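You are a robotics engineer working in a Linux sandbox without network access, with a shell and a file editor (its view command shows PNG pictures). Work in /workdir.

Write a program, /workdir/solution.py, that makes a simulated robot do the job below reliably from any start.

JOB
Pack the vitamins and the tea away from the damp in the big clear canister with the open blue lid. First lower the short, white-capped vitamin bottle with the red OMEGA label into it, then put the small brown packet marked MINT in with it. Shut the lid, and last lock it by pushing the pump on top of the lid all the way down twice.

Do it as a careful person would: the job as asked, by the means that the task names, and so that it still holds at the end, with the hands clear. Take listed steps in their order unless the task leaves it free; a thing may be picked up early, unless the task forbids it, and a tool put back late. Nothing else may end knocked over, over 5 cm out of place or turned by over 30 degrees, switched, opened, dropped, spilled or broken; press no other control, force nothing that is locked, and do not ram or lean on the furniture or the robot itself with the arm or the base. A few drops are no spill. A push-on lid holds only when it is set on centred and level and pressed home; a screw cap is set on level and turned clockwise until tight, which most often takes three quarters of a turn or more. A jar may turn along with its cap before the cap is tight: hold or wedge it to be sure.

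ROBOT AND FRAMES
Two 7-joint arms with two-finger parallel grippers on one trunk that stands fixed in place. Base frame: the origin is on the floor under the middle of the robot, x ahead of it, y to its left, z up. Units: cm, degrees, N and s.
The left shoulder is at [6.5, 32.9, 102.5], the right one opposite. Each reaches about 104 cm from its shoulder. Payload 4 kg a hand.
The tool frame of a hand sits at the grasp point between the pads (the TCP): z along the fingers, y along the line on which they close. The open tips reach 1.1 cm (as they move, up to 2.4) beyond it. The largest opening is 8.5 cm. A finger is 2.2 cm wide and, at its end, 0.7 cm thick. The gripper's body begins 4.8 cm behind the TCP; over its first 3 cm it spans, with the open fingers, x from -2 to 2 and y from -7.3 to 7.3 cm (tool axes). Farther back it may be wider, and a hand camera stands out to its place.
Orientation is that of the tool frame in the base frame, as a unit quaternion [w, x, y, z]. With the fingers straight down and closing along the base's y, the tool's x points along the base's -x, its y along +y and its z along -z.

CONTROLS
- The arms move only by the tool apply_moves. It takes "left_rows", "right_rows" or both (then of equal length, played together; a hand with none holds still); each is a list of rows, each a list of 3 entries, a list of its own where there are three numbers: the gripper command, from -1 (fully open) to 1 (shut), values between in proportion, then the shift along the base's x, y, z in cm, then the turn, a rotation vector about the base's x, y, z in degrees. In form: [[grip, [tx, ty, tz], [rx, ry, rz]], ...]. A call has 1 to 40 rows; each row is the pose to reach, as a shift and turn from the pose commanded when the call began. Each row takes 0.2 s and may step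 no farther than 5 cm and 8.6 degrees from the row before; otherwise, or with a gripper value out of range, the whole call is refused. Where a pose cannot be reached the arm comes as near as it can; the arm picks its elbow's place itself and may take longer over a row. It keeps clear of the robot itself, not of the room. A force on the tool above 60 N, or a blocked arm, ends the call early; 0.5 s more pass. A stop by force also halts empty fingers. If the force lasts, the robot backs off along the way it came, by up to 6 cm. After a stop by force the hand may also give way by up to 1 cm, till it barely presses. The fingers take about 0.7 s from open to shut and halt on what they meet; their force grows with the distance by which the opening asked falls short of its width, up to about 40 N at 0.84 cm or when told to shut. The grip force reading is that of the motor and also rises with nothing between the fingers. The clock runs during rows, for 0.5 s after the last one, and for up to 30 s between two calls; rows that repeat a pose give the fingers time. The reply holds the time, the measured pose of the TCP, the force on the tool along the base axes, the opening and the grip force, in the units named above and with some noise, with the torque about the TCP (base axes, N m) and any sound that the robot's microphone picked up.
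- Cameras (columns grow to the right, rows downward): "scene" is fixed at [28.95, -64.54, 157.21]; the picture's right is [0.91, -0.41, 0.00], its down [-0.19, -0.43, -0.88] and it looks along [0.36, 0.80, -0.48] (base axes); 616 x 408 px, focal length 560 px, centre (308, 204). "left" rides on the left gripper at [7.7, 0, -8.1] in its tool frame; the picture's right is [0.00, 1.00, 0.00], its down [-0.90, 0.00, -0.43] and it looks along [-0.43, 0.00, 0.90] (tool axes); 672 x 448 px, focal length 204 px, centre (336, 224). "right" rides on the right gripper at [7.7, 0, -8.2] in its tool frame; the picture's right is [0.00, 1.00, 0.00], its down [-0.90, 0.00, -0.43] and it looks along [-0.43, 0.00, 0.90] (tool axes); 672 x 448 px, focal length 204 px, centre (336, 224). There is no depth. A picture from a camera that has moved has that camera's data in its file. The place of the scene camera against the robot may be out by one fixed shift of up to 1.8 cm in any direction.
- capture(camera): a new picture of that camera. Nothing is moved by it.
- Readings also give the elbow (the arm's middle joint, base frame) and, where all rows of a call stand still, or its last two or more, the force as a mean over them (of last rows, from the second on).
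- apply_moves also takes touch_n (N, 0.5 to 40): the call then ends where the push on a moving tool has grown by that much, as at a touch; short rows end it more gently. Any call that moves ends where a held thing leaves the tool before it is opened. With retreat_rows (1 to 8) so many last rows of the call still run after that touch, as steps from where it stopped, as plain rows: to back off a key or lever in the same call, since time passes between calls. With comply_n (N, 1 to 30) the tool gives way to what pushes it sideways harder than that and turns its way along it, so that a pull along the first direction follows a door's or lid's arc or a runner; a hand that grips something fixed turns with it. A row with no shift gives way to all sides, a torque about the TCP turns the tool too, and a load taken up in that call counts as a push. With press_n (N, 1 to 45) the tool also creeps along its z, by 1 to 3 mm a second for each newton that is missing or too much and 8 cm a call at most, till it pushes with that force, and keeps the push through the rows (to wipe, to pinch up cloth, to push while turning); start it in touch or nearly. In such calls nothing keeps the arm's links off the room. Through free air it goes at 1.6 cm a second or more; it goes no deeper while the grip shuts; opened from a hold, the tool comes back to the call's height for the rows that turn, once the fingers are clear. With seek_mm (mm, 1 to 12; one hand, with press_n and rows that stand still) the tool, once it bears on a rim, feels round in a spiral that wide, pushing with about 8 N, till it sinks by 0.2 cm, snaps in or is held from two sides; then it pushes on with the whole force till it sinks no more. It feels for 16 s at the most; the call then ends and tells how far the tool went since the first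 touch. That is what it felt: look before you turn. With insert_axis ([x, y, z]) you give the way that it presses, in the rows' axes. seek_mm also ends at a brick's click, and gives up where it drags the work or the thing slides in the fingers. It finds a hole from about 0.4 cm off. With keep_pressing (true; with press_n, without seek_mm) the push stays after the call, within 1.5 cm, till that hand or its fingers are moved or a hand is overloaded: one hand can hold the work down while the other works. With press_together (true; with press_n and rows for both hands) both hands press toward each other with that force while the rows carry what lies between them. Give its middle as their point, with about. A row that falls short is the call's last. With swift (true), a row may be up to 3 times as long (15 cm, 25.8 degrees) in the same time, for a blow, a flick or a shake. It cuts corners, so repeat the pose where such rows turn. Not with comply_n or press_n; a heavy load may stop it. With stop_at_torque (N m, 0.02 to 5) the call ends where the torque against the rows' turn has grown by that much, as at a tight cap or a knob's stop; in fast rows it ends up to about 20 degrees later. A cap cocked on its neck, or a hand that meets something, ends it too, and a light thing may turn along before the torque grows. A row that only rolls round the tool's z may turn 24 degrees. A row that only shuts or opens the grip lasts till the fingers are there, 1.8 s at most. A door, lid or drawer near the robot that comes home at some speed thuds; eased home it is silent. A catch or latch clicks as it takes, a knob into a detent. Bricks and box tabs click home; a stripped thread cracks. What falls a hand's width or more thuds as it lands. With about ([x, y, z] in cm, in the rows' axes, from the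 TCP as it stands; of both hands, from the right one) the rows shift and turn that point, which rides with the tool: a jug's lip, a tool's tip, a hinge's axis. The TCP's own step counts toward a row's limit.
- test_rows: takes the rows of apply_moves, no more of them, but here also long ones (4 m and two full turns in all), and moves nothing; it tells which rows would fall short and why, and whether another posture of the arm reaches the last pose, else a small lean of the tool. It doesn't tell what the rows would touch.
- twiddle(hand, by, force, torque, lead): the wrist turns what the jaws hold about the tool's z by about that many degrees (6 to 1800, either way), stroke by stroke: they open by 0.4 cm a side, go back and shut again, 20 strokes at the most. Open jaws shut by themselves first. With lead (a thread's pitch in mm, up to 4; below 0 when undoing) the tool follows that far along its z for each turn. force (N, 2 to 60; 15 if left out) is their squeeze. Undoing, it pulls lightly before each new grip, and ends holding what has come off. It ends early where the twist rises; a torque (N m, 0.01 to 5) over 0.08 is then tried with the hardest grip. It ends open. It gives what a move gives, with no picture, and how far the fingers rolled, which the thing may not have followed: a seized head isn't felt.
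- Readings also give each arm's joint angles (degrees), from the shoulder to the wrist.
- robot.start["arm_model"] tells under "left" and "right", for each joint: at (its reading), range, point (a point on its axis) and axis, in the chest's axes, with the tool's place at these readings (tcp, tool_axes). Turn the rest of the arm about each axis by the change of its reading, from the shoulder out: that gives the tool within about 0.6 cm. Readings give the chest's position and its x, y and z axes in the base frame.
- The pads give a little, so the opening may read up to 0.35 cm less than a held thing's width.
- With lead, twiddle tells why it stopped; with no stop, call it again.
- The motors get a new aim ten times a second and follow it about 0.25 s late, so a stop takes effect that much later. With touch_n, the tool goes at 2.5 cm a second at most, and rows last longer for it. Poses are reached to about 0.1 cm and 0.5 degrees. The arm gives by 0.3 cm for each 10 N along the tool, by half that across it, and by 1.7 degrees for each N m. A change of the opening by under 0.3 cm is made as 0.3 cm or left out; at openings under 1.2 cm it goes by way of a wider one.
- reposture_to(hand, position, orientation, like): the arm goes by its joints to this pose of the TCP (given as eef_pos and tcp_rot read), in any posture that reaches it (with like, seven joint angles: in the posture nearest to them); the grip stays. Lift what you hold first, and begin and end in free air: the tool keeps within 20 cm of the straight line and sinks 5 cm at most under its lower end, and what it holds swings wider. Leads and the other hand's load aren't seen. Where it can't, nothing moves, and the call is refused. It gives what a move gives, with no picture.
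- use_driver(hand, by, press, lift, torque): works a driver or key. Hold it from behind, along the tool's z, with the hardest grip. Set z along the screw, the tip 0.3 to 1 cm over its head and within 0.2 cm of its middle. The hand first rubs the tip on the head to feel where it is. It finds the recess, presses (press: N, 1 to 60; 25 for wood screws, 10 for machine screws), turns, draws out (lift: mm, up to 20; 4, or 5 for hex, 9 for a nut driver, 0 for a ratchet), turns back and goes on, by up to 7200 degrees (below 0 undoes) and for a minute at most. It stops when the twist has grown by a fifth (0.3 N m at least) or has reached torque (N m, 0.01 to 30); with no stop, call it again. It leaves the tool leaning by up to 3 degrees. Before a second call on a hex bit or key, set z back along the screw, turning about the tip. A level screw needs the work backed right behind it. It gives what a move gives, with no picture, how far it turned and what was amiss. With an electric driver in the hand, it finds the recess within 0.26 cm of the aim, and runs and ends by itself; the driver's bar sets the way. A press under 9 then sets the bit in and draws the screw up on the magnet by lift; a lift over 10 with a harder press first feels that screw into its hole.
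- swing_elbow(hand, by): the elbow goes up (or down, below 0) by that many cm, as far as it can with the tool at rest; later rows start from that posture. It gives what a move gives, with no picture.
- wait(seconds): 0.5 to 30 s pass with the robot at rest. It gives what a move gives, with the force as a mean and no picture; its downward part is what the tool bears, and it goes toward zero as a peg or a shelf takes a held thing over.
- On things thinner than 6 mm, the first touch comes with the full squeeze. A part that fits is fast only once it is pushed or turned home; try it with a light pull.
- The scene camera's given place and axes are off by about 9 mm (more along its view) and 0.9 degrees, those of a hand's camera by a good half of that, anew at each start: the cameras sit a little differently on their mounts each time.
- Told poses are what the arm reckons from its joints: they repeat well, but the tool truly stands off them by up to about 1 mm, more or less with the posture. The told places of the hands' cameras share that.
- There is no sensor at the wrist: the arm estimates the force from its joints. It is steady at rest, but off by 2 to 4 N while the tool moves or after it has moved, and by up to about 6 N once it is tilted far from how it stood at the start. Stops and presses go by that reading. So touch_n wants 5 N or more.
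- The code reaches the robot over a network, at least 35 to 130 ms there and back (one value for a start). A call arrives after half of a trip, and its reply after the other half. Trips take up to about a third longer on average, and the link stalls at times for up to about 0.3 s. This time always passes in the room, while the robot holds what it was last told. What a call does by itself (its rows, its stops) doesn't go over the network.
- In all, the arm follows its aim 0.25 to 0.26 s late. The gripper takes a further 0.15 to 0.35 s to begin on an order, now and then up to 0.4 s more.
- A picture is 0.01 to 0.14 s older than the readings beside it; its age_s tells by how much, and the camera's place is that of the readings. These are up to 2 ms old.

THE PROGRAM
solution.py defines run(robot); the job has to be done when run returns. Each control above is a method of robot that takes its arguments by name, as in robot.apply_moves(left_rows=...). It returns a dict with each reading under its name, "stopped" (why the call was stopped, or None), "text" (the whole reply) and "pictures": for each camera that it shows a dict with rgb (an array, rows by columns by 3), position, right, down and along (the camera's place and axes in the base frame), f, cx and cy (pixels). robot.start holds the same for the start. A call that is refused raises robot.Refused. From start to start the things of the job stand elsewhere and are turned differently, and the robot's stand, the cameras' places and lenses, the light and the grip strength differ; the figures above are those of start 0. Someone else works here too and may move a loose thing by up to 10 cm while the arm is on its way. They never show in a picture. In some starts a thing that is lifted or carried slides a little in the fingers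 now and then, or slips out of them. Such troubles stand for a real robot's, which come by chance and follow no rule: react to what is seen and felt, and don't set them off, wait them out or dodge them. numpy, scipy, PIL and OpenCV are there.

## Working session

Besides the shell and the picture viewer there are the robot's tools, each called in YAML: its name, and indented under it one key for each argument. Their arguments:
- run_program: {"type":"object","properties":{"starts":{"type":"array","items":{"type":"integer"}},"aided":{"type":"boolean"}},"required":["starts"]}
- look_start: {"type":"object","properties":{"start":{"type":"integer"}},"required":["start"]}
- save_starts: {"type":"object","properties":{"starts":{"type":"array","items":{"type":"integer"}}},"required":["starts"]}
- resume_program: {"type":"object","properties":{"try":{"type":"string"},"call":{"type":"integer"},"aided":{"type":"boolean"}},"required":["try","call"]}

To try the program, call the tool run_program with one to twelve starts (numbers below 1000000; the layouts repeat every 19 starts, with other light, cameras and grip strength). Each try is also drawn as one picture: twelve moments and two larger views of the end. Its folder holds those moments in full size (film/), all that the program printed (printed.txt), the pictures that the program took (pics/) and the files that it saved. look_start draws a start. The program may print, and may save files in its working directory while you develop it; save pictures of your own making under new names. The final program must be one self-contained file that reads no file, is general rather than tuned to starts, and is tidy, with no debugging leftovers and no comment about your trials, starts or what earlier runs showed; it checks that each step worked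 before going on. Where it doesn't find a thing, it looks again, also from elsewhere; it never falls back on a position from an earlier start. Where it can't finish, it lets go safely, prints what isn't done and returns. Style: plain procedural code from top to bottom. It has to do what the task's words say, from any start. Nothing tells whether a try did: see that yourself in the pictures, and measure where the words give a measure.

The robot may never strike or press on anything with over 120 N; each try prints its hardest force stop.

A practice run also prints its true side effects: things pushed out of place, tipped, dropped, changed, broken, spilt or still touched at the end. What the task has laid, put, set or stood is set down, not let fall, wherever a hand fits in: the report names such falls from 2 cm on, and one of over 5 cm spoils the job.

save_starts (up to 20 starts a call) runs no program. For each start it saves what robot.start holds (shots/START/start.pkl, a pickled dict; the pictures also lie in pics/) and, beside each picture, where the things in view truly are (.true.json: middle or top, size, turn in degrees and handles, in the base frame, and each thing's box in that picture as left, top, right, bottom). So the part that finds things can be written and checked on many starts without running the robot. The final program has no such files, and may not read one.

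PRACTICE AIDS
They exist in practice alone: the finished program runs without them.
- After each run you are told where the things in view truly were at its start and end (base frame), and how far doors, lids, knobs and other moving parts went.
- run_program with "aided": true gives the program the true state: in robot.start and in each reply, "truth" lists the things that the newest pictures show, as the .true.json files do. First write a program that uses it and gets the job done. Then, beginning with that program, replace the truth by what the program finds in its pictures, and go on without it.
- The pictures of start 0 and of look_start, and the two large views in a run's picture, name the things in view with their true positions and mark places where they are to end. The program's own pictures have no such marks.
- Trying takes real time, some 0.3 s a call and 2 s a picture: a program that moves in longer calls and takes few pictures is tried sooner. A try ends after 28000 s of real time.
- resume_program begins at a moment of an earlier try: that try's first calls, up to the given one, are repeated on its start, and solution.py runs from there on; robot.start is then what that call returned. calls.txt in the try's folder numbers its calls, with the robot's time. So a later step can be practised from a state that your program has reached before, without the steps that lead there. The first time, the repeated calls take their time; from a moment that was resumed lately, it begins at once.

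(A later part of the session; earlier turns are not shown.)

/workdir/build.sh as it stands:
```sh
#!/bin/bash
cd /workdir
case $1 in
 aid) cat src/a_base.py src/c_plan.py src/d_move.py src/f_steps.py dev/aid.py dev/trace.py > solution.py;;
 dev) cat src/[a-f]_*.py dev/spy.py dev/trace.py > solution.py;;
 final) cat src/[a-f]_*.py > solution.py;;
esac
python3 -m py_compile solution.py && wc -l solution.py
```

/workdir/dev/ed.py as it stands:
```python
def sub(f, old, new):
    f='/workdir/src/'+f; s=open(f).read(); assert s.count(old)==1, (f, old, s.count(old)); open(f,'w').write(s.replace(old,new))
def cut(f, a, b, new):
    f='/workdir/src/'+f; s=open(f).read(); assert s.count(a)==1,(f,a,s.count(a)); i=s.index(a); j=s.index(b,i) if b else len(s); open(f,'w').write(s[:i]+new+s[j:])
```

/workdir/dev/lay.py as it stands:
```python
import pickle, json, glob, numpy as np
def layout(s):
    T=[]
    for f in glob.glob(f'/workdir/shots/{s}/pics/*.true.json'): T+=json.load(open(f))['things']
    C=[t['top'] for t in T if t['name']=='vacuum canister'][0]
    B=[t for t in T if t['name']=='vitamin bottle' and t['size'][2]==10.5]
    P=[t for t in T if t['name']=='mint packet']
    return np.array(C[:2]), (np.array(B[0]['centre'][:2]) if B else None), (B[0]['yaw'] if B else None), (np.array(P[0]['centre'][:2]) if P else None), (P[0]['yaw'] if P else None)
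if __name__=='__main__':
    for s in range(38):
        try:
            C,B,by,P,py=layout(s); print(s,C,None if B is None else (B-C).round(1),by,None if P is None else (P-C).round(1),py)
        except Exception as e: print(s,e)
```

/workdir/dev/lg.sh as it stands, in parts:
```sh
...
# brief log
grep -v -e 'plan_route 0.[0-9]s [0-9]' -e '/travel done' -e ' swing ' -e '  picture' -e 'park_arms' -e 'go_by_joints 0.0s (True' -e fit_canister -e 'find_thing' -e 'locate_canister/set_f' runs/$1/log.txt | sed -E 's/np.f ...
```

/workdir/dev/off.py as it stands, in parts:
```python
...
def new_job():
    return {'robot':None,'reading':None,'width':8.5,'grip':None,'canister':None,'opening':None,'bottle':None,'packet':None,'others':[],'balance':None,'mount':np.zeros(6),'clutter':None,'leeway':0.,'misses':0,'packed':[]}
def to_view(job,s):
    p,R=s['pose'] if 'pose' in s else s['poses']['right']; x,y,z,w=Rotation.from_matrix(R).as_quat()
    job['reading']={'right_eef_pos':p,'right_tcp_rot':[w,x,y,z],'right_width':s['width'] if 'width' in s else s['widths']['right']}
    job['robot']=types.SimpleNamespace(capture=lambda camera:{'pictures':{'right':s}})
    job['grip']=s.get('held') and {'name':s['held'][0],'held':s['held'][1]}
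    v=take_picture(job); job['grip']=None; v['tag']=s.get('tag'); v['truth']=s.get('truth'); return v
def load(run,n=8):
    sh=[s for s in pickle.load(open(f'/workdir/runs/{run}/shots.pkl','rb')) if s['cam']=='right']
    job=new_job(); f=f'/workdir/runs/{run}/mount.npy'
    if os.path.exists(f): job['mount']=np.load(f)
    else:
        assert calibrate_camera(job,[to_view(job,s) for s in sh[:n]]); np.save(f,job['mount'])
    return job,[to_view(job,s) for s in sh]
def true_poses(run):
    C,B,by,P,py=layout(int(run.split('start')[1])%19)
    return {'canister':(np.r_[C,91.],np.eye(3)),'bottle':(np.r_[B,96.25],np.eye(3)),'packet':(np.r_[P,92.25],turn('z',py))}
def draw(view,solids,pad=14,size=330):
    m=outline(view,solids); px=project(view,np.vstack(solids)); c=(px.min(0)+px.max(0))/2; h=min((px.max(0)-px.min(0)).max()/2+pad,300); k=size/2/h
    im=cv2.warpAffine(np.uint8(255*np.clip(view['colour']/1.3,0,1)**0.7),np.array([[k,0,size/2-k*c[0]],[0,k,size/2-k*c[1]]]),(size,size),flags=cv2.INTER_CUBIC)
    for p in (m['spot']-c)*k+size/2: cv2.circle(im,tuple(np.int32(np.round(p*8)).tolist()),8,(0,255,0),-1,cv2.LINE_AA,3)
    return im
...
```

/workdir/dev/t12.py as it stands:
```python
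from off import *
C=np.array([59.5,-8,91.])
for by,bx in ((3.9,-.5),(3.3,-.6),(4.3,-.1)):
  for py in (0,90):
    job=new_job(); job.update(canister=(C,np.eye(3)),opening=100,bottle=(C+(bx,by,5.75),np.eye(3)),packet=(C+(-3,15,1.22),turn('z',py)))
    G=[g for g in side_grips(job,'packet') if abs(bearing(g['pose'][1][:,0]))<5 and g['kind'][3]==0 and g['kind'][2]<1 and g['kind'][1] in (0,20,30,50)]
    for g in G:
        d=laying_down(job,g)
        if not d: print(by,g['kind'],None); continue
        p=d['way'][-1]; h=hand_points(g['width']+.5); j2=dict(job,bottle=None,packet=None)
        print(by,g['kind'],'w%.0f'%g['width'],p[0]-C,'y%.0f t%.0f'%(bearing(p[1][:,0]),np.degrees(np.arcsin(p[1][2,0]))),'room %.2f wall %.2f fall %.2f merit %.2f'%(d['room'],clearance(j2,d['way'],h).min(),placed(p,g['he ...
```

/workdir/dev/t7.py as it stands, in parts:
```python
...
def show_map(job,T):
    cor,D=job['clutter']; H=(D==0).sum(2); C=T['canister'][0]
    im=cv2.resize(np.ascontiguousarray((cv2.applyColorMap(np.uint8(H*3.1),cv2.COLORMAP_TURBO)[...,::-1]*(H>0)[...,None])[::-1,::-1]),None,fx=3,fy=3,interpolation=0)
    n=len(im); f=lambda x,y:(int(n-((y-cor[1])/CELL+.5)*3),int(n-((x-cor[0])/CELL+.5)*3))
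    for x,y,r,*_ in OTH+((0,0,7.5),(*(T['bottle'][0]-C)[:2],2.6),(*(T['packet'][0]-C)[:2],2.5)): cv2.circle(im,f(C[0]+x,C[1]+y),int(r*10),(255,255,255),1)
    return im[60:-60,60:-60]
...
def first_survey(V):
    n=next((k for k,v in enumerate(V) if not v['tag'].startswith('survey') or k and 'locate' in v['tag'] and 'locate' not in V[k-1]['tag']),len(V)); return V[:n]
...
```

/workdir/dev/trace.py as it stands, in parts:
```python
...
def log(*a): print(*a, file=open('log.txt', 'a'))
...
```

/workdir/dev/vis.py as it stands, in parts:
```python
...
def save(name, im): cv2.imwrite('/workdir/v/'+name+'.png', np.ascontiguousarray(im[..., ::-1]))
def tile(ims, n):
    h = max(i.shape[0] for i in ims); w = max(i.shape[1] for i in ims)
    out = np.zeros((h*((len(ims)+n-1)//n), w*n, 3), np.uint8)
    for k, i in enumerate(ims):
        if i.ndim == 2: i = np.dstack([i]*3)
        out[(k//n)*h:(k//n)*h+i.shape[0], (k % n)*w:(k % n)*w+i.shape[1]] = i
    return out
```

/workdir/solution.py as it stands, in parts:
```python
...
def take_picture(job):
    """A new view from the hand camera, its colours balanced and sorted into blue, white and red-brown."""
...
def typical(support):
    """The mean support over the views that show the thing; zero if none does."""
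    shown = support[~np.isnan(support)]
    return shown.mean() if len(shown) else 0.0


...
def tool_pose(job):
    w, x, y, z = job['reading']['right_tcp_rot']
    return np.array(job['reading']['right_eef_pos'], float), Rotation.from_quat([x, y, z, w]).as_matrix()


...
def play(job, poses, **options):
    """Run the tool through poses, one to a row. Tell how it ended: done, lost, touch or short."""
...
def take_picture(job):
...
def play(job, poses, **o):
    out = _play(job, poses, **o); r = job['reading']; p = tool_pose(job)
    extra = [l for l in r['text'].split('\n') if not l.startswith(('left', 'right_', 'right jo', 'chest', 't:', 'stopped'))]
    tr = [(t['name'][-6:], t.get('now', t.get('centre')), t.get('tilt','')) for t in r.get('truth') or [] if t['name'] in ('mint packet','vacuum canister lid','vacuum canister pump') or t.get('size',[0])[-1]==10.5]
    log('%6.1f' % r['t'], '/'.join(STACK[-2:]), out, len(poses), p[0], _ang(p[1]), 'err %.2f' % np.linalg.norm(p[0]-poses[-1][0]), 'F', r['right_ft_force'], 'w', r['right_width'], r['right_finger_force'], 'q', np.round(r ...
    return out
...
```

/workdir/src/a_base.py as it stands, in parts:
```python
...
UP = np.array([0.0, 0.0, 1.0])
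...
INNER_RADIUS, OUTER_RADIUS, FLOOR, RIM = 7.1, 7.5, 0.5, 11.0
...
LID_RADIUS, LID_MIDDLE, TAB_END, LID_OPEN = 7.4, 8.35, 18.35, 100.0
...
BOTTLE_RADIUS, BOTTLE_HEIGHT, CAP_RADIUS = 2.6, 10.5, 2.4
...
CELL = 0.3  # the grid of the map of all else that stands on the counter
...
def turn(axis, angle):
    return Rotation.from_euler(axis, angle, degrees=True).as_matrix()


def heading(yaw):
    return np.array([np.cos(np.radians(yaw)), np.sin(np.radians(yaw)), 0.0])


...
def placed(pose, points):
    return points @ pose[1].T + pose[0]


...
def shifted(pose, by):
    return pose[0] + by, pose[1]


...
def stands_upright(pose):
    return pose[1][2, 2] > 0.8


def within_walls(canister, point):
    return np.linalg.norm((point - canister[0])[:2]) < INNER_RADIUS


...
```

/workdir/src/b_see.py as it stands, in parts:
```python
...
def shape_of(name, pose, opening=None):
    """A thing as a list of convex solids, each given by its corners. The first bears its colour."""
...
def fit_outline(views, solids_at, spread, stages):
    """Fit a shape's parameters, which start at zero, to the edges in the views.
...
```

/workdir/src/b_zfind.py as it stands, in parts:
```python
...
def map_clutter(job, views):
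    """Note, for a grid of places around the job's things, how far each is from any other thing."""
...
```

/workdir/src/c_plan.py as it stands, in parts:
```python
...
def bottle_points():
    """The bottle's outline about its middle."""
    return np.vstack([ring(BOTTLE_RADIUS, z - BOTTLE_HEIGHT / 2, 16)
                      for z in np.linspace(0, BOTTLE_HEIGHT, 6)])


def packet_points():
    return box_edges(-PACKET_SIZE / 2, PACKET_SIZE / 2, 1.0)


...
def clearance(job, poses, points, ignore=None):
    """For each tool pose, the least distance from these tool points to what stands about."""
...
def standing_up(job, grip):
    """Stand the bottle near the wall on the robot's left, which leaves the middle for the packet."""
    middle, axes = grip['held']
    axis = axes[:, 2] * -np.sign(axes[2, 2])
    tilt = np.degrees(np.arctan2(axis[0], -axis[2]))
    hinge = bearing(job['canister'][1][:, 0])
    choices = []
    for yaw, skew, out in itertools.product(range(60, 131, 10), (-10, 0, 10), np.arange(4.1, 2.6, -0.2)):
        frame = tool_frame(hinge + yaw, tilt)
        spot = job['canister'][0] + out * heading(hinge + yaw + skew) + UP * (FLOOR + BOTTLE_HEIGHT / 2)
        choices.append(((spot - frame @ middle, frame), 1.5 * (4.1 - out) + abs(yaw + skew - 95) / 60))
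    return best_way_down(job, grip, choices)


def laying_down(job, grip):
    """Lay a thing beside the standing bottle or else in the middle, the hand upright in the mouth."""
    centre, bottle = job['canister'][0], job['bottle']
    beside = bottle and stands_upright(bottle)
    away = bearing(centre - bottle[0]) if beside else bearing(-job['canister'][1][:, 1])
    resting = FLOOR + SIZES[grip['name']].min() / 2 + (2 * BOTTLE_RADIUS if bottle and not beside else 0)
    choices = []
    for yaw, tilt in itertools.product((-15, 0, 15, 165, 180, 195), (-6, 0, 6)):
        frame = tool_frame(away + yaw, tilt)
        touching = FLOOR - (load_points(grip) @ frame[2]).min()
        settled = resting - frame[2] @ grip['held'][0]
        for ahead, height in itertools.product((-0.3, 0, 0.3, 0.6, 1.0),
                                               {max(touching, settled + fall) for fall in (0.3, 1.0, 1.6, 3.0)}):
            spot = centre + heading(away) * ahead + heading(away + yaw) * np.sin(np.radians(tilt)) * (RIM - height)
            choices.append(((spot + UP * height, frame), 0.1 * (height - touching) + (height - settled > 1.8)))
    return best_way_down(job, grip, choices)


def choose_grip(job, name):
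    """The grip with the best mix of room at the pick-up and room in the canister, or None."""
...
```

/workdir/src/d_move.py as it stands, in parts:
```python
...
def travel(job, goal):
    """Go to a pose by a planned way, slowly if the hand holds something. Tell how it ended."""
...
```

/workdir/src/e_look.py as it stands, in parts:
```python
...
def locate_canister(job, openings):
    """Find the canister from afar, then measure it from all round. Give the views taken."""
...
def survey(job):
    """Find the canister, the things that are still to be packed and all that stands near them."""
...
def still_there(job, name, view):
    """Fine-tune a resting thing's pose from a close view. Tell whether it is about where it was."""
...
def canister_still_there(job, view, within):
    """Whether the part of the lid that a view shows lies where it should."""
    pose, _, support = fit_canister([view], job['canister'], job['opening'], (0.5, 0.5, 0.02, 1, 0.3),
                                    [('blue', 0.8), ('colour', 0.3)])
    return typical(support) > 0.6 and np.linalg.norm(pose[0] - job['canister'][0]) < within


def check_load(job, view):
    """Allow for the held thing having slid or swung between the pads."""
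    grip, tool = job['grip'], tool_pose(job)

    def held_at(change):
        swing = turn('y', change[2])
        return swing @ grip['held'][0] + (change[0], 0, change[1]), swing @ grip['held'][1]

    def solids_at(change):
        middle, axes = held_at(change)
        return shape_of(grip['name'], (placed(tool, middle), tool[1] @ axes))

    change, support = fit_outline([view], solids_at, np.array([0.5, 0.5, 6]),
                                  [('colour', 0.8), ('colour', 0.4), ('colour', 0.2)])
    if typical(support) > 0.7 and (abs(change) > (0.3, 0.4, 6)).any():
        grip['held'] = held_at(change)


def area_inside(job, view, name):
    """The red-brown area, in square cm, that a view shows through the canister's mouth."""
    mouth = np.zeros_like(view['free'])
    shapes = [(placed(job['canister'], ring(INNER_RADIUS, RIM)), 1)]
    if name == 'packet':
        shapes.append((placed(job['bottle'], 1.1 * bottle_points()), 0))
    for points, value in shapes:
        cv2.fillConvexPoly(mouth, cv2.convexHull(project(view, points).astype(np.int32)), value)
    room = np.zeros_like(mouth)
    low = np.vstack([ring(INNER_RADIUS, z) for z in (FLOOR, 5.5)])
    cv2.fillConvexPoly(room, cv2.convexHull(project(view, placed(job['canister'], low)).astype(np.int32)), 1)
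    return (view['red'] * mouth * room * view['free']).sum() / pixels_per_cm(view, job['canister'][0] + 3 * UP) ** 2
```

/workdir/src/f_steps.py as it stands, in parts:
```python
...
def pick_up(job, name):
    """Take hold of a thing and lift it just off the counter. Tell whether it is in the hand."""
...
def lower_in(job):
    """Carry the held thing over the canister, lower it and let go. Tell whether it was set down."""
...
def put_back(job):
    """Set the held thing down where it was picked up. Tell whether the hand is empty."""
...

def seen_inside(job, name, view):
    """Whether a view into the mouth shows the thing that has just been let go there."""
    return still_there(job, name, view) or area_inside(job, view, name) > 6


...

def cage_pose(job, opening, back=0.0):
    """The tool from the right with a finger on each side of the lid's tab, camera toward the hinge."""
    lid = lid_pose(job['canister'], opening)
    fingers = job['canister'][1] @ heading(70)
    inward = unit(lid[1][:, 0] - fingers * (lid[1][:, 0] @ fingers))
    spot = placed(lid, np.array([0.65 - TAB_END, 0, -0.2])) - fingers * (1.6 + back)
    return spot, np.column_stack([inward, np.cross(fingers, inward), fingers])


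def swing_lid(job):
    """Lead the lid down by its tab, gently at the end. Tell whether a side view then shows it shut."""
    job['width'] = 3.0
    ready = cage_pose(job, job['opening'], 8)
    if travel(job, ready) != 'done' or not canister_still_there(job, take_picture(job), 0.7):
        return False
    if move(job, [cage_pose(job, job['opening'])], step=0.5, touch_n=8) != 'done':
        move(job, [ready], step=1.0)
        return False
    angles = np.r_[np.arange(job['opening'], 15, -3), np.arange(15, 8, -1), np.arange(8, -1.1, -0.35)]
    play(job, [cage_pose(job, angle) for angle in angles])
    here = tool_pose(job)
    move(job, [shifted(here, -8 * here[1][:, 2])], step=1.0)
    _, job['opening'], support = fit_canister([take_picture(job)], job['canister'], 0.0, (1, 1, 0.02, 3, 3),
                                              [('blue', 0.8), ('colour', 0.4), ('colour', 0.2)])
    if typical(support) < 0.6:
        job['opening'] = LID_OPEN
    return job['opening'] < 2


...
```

```bash
cd /workdir; grep -B1 'canister_still_there.*False' runs/015_start87/log.txt | sed 's/np.float64//g'; grep -m1 '    survey ' runs/015_start87/log.txt | sed 's/np.float64//g' | cut -c1-80; grep -m1 '    survey ' runs/015_start99/log.txt | sed 's/np.float64//g' | cut -c1-80; tail -22 runs/015_start99/calls.txt | cut -c1-100 | head -9; cd dev; cat > t13.py <<'E'
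from off import *
ims=[]
for run in sys.argv[1:]:
    sh=pickle.load(open(f'/workdir/runs/{run}/shots.pkl','rb')); job=new_job(); to_view(job,sh[0])
    for s in sh:
        if not s['held']: continue
        job['mount']=s['state']['mount']; v=to_view(job,s); name,held=s['held']; tool=s['pose']
        down=tool[1].T@-UP
        out=[]
        for spread in ([.5,.5,6],[.15,1,.5],[.3,1,1.5]):
            def held_at(c):
                sw=turn('y',c[2]); side=np.cross((0,1,0),down)
                return sw@held[0]+c[0]*side+c[1]*down, sw@held[1]
            def so(c):
                m,a=held_at(c); return shape_of(name,(placed(tool,m),tool[1]@a))
            c,su=fit_outline([v],so,np.array(spread),[('colour',.8),('colour',.4),('colour',.2)])
            out.append('%s %.2f'%(c,su[0]))
            if name=='bottle' and spread[2]!=1.5 and len(ims)<12: ims.append(draw(v,so(c),size=260))
        print(run[4:],name,*out,sep='  ')
save('a',tile(ims,6))
E
python3 t13.py 015_start{88,93} 014_start{79,83} 015_start{86,87,89,90,91}
```

```text
    fit_canister 0.0s (([59.88, -7.31, 90.77], 1, 1.0), (99.8), array([0.82]))
    canister_still_there 0.0s False
    survey 8.6s [([59.46, -7.87, 90.74], 0, 1.0), ([70.95, 16.35, 96.02], -1, 1.
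    survey 7.8s [([54.61, -7.92, 90.93], 0, 1.0), ([68.83, 12.21, 96.19], 0, 1.0
58 122.4 s apply_moves
59 124.0 s apply_moves
60 127.6 s apply_moves
61 127.7 s capture
62 132.5 s apply_moves
63 132.6 s capture
64 136.7 s apply_moves
65 145.3 s apply_moves
66 150.3 s apply_moves
start88  bottle  [-0.14  0.9   6.92] 0.65  [-0.17  1.09  0.03] 0.79  [-0.18  1.16  0.02] 0.80
start93  bottle  [-0.08  0.19 -0.92] 0.97  [-0.08  0.17 -0.01] 0.97  [-0.08  0.17 -0.14] 0.97
start93  packet  [ 0.31  0.52 -6.18] 0.75  [-0.02  0.51 -0.07] 0.60  [ 0.    0.51 -0.56] 0.62
start79  bottle  [0.02 0.65 4.94] 0.96  [0.05 0.6  0.  ] 0.97  [0.05 0.6  0.03] 0.97
start79  packet  [ 0.12  0.2  -7.09] 1.00  [-0.07 -0.01 -0.19] 0.95  [-0.04  0.06 -2.03] 0.98
start83  bottle  [-0.21  0.32 -3.23] 0.86  [-0.21  0.28 -0.  ] 0.81  [-0.21  0.29 -0.1 ] 0.85
start83  packet  [ 0.14  0.24 -0.59] 0.59  [0.11 0.27 0.06] 0.59  [0.1  0.28 0.17] 0.59
start86  bottle  [ 0.1   0.21 -5.78] 1.00  [-0.03  0.34  0.02] 0.96  [-0.03  0.34  0.11] 0.96
start86  packet  [ 0.13  0.12 -0.33] 0.74  [0.11 0.14 0.01] 0.74  [ 0.12  0.13 -0.19] 0.74
start87  bottle  [0.11 0.37 0.29] 1.00  [ 0.11  0.39 -0.  ] 1.00  [0.1  0.39 0.03] 0.97
start87  packet  [ 0.16  0.06 -2.82] 1.00  [ 0.06  0.15 -0.11] 1.00  [ 0.09  0.13 -0.85] 1.00
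start89  bottle  [ 0.27 -0.05 -0.72] 0.96  [ 0.1   0.38 -0.02] 0.83  [ 0.1   0.38 -0.77] 0.93
start89  packet  [-0.21  0.01 -5.88] 0.76  [-0.24 -0.14  0.01] 0.76  [-0.25 -0.13 -0.16] 0.76
start90  bottle  [0.   0.36 2.66] 0.59  [-0.    0.44  0.07] 0.57  [-0.    0.44  0.31] 0.59
start90  packet  [ 0.26 -0.04 -1.37] 0.67  [ 0.14 -0.    0.02] 0.62  [ 0.18 -0.03 -0.09] 0.66
start91  bottle  [ 0.13  0.19 -4.17] 0.97  [ 0.14  0.15 -0.07] 0.97  [ 0.14  0.15 -0.52] 0.97
start91  packet  [ 0.22 -0.15 -4.17] 0.87  [ 0.08 -0.05  0.03] 0.78  [ 0.08 -0.05  0.05] 0.78
```

View /workdir/v/a.png

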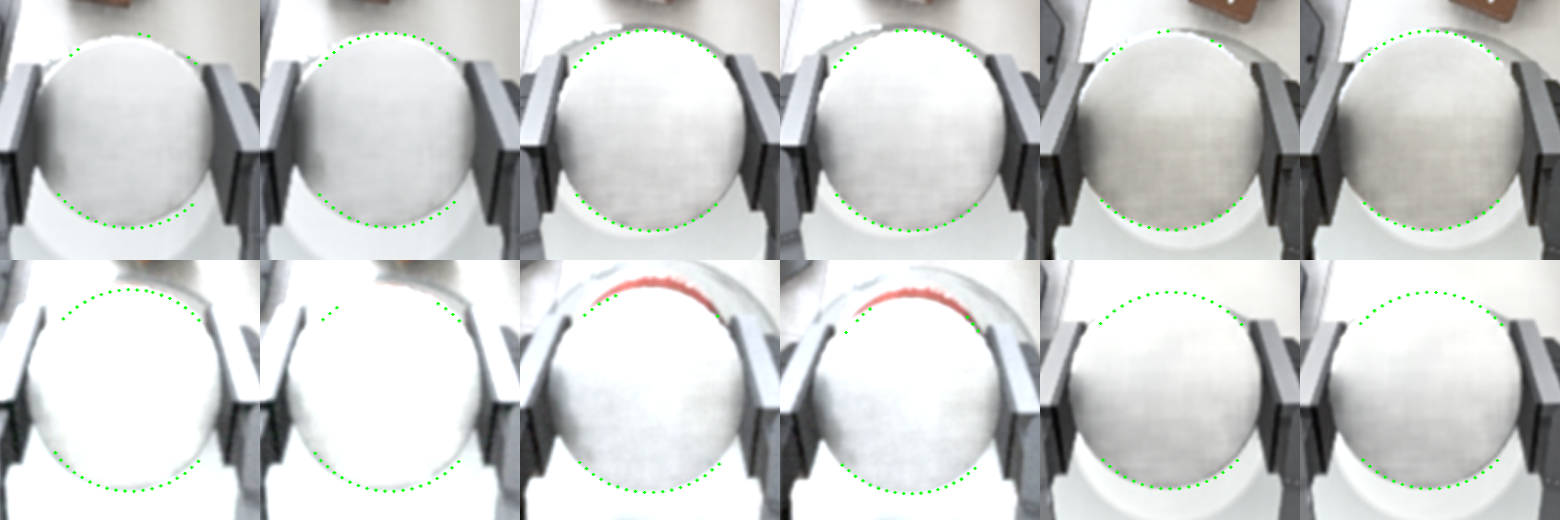

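```bash
cd /workdir/dev; python3 - <<'E'
from ed import *
cut('e_look.py', "def check_load(job, view):", "def area_inside(", '''def check_load(job, view):
    """Allow for the held thing having slid down or swung between the pads. A hanging bottle stays upright."""
    grip, tool = job['grip'], tool_pose(job)
    down = -tool[1][2] * (1, 0, 1)

    def held_at(change):
        swing = turn('y', change[2])
        return swing @ grip['held'][0] + change[0] * np.cross((0, 1, 0), down) + change[1] * down, swing @ grip['held'][1]

    def solids_at(change):
        middle, axes = held_at(change)
        return shape_of(grip['name'], (placed(tool, middle), tool[1] @ axes))

    spread = np.array([0.15, 1.0, 0.1] if grip['placing'] is standing_up else [0.4, 0.8, 4.0])
    change, support = fit_outline([view], solids_at, spread, [('colour', 0.8), ('colour', 0.4), ('colour', 0.2)])
    if typical(support) > 0.7 and (abs(change) > (0.4, 0.5, 9)).any():
        grip['held'] = held_at(change)


''')
sub('e_look.py', "(0.5, 0.5, 0.02, 1, 0.3)", "(0.5, 0.5, 0.1, 1, 0.3)")
sub('f_steps.py', "not canister_still_there(job, take_picture(job), 0.7):", "not canister_still_there(job, take_picture(job), 0.9):")
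sub('f_steps.py', "area_inside(job, view, name) > 6\n", "area_inside(job, view, name) > 4.5\n")
sub('c_plan.py', "itertools.product((-0.3, 0, 0.3, 0.6, 1.0),\n                                               {max(touching, settled + fall) for fall in (0.3, 1.0, 1.6, 3.0)}):",
   "itertools.product((-0.3, 0, 0.3, 0.6, 1.0, 1.5, 2.1),\n                                               {max(touching, settled + fall) for fall in (0.5, 1.6, 3.0, 4.2)}):")
E
sed -i 's/for by,bx in .*/for by,bx in ((2.8,-.8),(1.8,-.5)):/' t12.py; python3 t12.py | grep -v None
cd ..; cat src/[a-f]_*.py > solution.py; cat >> solution.py <<'E'
def run(robot):
    job = {'robot': robot, 'reading': robot.start, 'width': 3.0, 'grip': None, 'canister': (np.array([54.61,-7.92,90.93]), np.eye(3))}
    for a0, a1, st in ((99.7,75,3),(75,55,3),(55,30,3),(30,15,3),(15,8,1),(8,6.5,.35),(6.5,5,.35),(5,3.5,.35),(3.5,2,.35),(2,-1,.35)):
        play(job, [cage_pose(job, a) for a in np.r_[np.arange(a0-st, a1, -st), a1]])
        print(a1, job['reading']['right_ft_force'], 'thud' in job['reading']['text'])
E
```

```text
2.8 (1, 0, -1, 0) w5 [ 0.41 -1.44  7.45] y-74 t0 room 0.31 wall 0.48 fall 4.20 merit -0.17
2.8 (1, 30, -1, 0) w5 [ 0.58 -2.02  8.36] y-74 t0 room 0.22 wall 0.31 fall 4.20 merit -0.40
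2.8 (1, 50, -1, 0) w5 [ 0.64 -2.25  8.65] y-74 t6 room 0.45 wall 0.50 fall 4.20 merit 0.55
2.8 (1, 50, 0, 0) w5 [ 0.55 -1.91  6.32] y106 t-6 room 0.21 wall 0.25 fall 3.00 merit -0.27
2.8 (0, 0, -1, 0) w6 [ 0.39 -1.35  7.14] y-74 t6 room 0.26 wall 0.26 fall 4.20 merit -0.37
```

resume_program:
  try: "015_start99"
  call: 64

```text
start 99: the program ran to its end; ended at 156 s after 10 calls; force stops 0; side effects: none; picture: runs/016_start99/film.png
truly, at the start (base frame, cm): vitamin bottle middle [68.8, 12.2, 96.2], turned -40.0 degrees; vacuum canister top [54.5, -8.0, 91.5], turned -90.0 degrees; mint packet middle [48.3, 7.2, 92.2], turned 29.0 degrees; vacuum canister lid middle [64.5, -8.0, 111.5], turned to 100.0 degrees (shut 0.0, open 100.0); vacuum canister pump middle [71.6, -8.0, 110.0], slid to -0.0 (shut 0.0, open 2.5); fridge magnet middle [44.1, 50.5, 105.0], turned -90.0 degrees; vitamin bottle middle [50.2, 30.5, 97.5], turned -40.0 degrees; throat spray bottle middle [51.5, 25.0, 98.2], turned -40.0 degrees; fridge magnet middle [44.1, 56.1, 115.4], turned -90.0 degrees; vitamin bottle middle [54.0, 18.5, 97.7], turned -40.0 degrees; fridge magnet middle [44.1, 58.6, 105.0], turned -90.0 degrees; hob power key middle [55.1, -39.8, 91.6], slid to -0.0 (shut 0.0, open 0.2); fridge magnet middle [44.1, 48.8, 89.0], turned -90.0 degrees; hob minus key middle [55.1, -43.8, 91.6], slid to -0.0 (shut 0.0, open 0.2); hob plus key middle [55.1, -47.8, 91.6], slid to -0.0 (shut 0.0, open 0.2); fridge magnet middle [44.1, 60.4, 97.0], turned -90.0 degrees
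truly, at the end (base frame, cm): vitamin bottle middle [54.0, -4.0, 96.6], turned 40.0 degrees; vacuum canister top [54.5, -8.0, 91.5], turned -90.0 degrees; mint packet middle [54.9, -10.1, 92.6], turned -81.0 degrees; vacuum canister lid middle [54.2, -8.0, 103.1], turned to -0.0 degrees (shut 0.0, open 100.0); vacuum canister pump middle [54.5, -8.0, 110.3], slid to -0.0 (shut 0.0, open 2.5); vacuum canister air release key middle [54.5, -12.5, 103.6], slid to -0.0 (shut 0.0, open 0.2); vacuum canister middle [55.3, -8.0, 96.9], turned -90.0 degrees; fridge magnet middle [44.1, 56.1, 115.4], turned -90.0 degrees; fridge magnet middle [44.1, 50.5, 105.0], turned -90.0 degrees; vitamin bottle middle [57.8, 13.5, 96.5], turned -40.0 degrees; fridge magnet middle [44.1, 58.6, 105.0], turned -90.0 degrees; fridge magnet middle [44.1, 65.4, 105.0], turned -90.0 degrees; vitamin bottle middle [54.0, 18.5, 97.7], turned -40.0 degrees; fridge magnet middle [44.1, 60.4, 97.0], turned -90.0 degrees; fridge door middle [47.6, 66.6, 125.2], turned to 0.0 degrees (shut 0.0, open 112.0); fridge magnet middle [44.1, 69.2, 97.1], turned -90.0 degrees
truly, parts that move: vacuum canister lid turns from 0 (shut) to 100 (open) degrees: 100 at the start, -0 to 100 on the way, -0 at the end; vacuum canister pump slides from 0 (shut) to 25 (open) mm: -0 at the start, -0 to -0 on the way, -0 at the end; hob power key slides from 0 (shut) to 2 (open) mm: -0 at the start, -0 to -0 on the way, -0 at the end; hob minus key slides from 0 (shut) to 2 (open) mm: -0 at the start, -0 to -0 on the way, -0 at the end; hob plus key slides from 0 (shut) to 2 (open) mm: -0 at the start, -0 to -0 on the way, -0 at the end; fridge door turns from 0 (shut) to 112 (open) degrees: 0 at the start, 0 to 0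 on the way, 0 at the end; vacuum canister air release key slides from 0 (shut) to 2 (open) mm: -0 at the start, -0 to -0 on the way, -0 at the end; corner unit drawer slides from 0 (shut) to 450 (open) mm: 0 at the start, 0 to 0 on the way, 0 at the end
75 [0.3, -0.9, -1.1] False
55 [-0.8, 1.3, -0.6] False
30 [0.4, -0.5, -1.1] False
15 [-0.6, 1.4, -0.7] False
8 [-1.1, 1.0, -1.5] False
6.5 [-1.3, 1.6, -0.8] False
5 [-2.4, 0.7, -1.3] False
3.5 [-1.4, 0.3, -1.2] False
2 [-1.9, 1.5, 0.0] False
-1 [-0.7, 1.0, -0.8] False
```

```bash
cd /workdir/dev; python3 - <<'E'
from ed import *
sub('f_steps.py', "np.arange(15, 8, -1), np.arange(8, -1.1, -0.35)]", "np.arange(15, 7, -1), np.arange(7, 1.5, -0.2), 1, 0, -1, -1]")
sub('c_plan.py', "np.arange(4.1, 2.6, -0.2)", "(4.1, 3.9, 3.7, 3.5, 3.3)")
cut('f_steps.py', "def seen_inside(", "def cage_pose(", '''def in_its_place(job, name):
    """Whether a thing is inside and, if it is the standing bottle, leaves room for the packet."""
    off_middle = np.linalg.norm((job[name][0] - job['canister'][0])[:2])
    return off_middle < INNER_RADIUS and (name == 'packet' or off_middle > 3.1 or not stands_upright(job[name]))


def carry_in(job, name):
    """Try once to bring a thing into the canister. Tell whether a view then shows it there."""
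    if not pick_up(job, name):
        return False
    set_down = lower_in(job)
    if job['grip']:
        locate_canister(job, [LID_OPEN])
        set_down = job['grip'] and lower_in(job)
    if set_down:
        view = take_picture(job)
        return (still_there(job, name, view) or area_inside(job, view, name) > 4.5) and in_its_place(job, name)
    if job['grip'] and not put_back(job):
        raise RuntimeError(f'there is no way to set the {name} down')
    if tool_pose(job)[0][2] < job['canister'][0][2] + BOTTLE_HEIGHT + 5:
        travel(job, shifted(tool_pose(job), 5 * UP))
    return False


def pack(job, name):
    """Bring a thing into the canister, looking anew whenever a try fails."""
    for _ in range(7):
        if job[name] and carry_in(job, name):
            return
        views = survey(job)
        if in_its_place(job, name) if job[name] else max(area_inside(job, view, name) for view in views) > 6:
            return
    if not (job[name] and within_walls(job['canister'], job[name][0])):
        raise RuntimeError(f'the {name} could not be brought into the canister')


''')
E
cat > t14.py <<'E'
from off import *
import re
for f in sorted(glob.glob(sys.argv[1]+'/log.txt')):
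    run=f.split('/')[-2]; T=true_poses(run); out=[]
    for l in open(f):
        if l.startswith('    survey '):
            L=eval(l.split('s ',1)[1].replace('np.float64','').replace('array',''))
            out.append([None if x is None else round(float(np.linalg.norm(np.array(x[0])-T[k][0])),1) for x,k in zip(L,('canister','bottle','packet'))])
    print(run[9:],out[:3],end='; ')
E
python3 t14.py '/workdir/runs/01[45]*'; cd ..; ./build.sh dev
```

```text
76 [[0.1, 0.1, 0.2]]; 77 [[0.2, 0.2, 0.2]]; 78 [[0.2, 0.2, 0.2]]; 79 [[0.2, 0.3, 0.3]]; 80 [[0.2, 0.2, 0.2], [0.2, 0.2, 0.2], [0.2, 0.3, 0.2]]; 81 [[0.2, 0.2, 0.1]]; 82 [[0.3, 0.3, 0.3]]; 83 [[0.2, 0.2, 0.3]]; 84 [[0.3, 0.3, 0.2]]; 85 [[0.2, 0.2, 0.3]]; 104 [[0.4, 0.4, 0.3]]; 86 [[0.2, 0.1, 0.1]]; 87 [[0.3, 0.3, 0.3]]; 88 [[0.3, 0.3, 0.3], [0.3, 10.3, 0.3], [0.3, 10.3, 0.3]]; 89 [[0.2, 0.3, 0.3]]; 90 [[0.2, 0.2, 0.2]]; 91 [[0.2, 0.4, 0.3]]; 92 [[0.1, 0.1, 0.1], [0.0, 22.0, 16.1]]; 93 [[0.1, 0.2, 0.2]]; 94 [[0.2, 0.1, 0.2]]; 99 [[0.2, 0.1, 0.2]]; 1292 solution.py
```

```bash
cd /workdir/dev; cat > t15.py <<'E'
from t7 import *
rng=np.random.default_rng(int(sys.argv[1])); mode=sys.argv[2]; N=int(sys.argv[3])
def room_of(job,pts,ignore):
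    j=dict(job); return clearance(j,[(np.zeros(3),np.eye(3))],pts[pts[:,2]>91.5+.3],ignore)[0]
fails=[]; n=0; ims=[]
for run in sys.argv[4:]:
    job,V=load(run,7); T=true_poses(run); V=first_survey(V); job.update(T); job['opening']=100; map_clutter(job,V); C=T['canister'][0]
    im=show_map(job,T).copy(); cor=job['clutter'][0]; m=len(im)+120
    f=lambda x,y:(int(m-((y-cor[1])/CELL+.5)*3)-60,int(m-((x-cor[0])/CELL+.5)*3)-60)
    k=0
    while k<N:
        job.update(T); d=rng.uniform(3,10)*heading(rng.uniform(0,360)); name='packet' if mode=='packet' else 'bottle'
        if mode=='lying': job[name]=(np.r_[(T[name][0]+d-(4,6,0))[:2],93.6],turn('z',rng.uniform(0,360))@turn('y',90))
        else: job[name]=(T[name][0]+d,turn('z',rng.uniform(0,360)))
        if name=='packet': job['bottle']=(C+(-.6,3.9,5.75),np.eye(3))
        pts=placed(job[name],bottle_points() if name=='bottle' else packet_points())
        if room_of(job,pts,name)<(0.3 if mode=='lying' else 1.0) or job[name][0][0]<C[0]-8: continue
        k+=1; n+=1
        for lee in (0,.3,.6,.9):
            job['leeway']=lee; g=choose_grip(job,name)
            if g: break
        job['leeway']=0
        col=(255,0,0) if not g else (255,255,0) if lee else (0,255,0)
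        p=job[name][0]; cv2.circle(im,f(*p[:2]),4,col,-1)
        if mode!='bottle': a=job[name][1][:,2 if mode=='lying' else 0]*2; cv2.line(im,f(*(p-a)[:2]),f(*(p+a)[:2]),col,1)
        if not g: fails.append((p-C)[:2].round(1).tolist())
    ims.append(im)
print(mode,len(fails),'of',n,fails); save(mode,tile(ims,len(ims)))
E
(python3 t15.py 0 bottle 40 015_start{86,89,91} ; python3 t15.py 0 lying 25 015_start{86,89,91}) & python3 t15.py 0 packet 30 015_start{86,89,91}; wait; python3 -c "
from vis import *
import cv2,numpy as np
I=[cv2.imread('/workdir/v/%s.png'%m) for m in ('bottle','packet','lying')]
cv2.imwrite('/workdir/v/a.png',cv2.resize(np.vstack(I),None,fx=.75,fy=.75,interpolation=cv2.INTER_AREA))"
```

```text
bottle 9 of 120 [[6.7, 8.9], [4.0, 10.6], [8.1, 9.3], [6.6, 9.4], [4.3, 10.9], [7.9, 9.8], [7.3, 8.7], [4.6, 10.4], [7.6, 10.1]]
lying 21 of 75 [[12.4, 21.5], [7.9, 9.4], [8.5, 11.0], [7.0, 12.4], [7.6, 8.1], [6.8, 11.5], [7.7, 11.6], [-0.7, 0.1], [3.1, 3.8], [-0.7, -0.4], [-1.7, 1.9], [2.4, 13.2], [4.9, 10.5], [5.1, 11.3], [3.4, 11.3], [3.3, 3.7], [1.2, 2.6], [0.2, 0.1], [10.3, 20.7], [12.6, 21.4], [11.7, 22.6]]
packet 2 of 90 [[1.2, 12.7], [-2.3, 11.8]]
```

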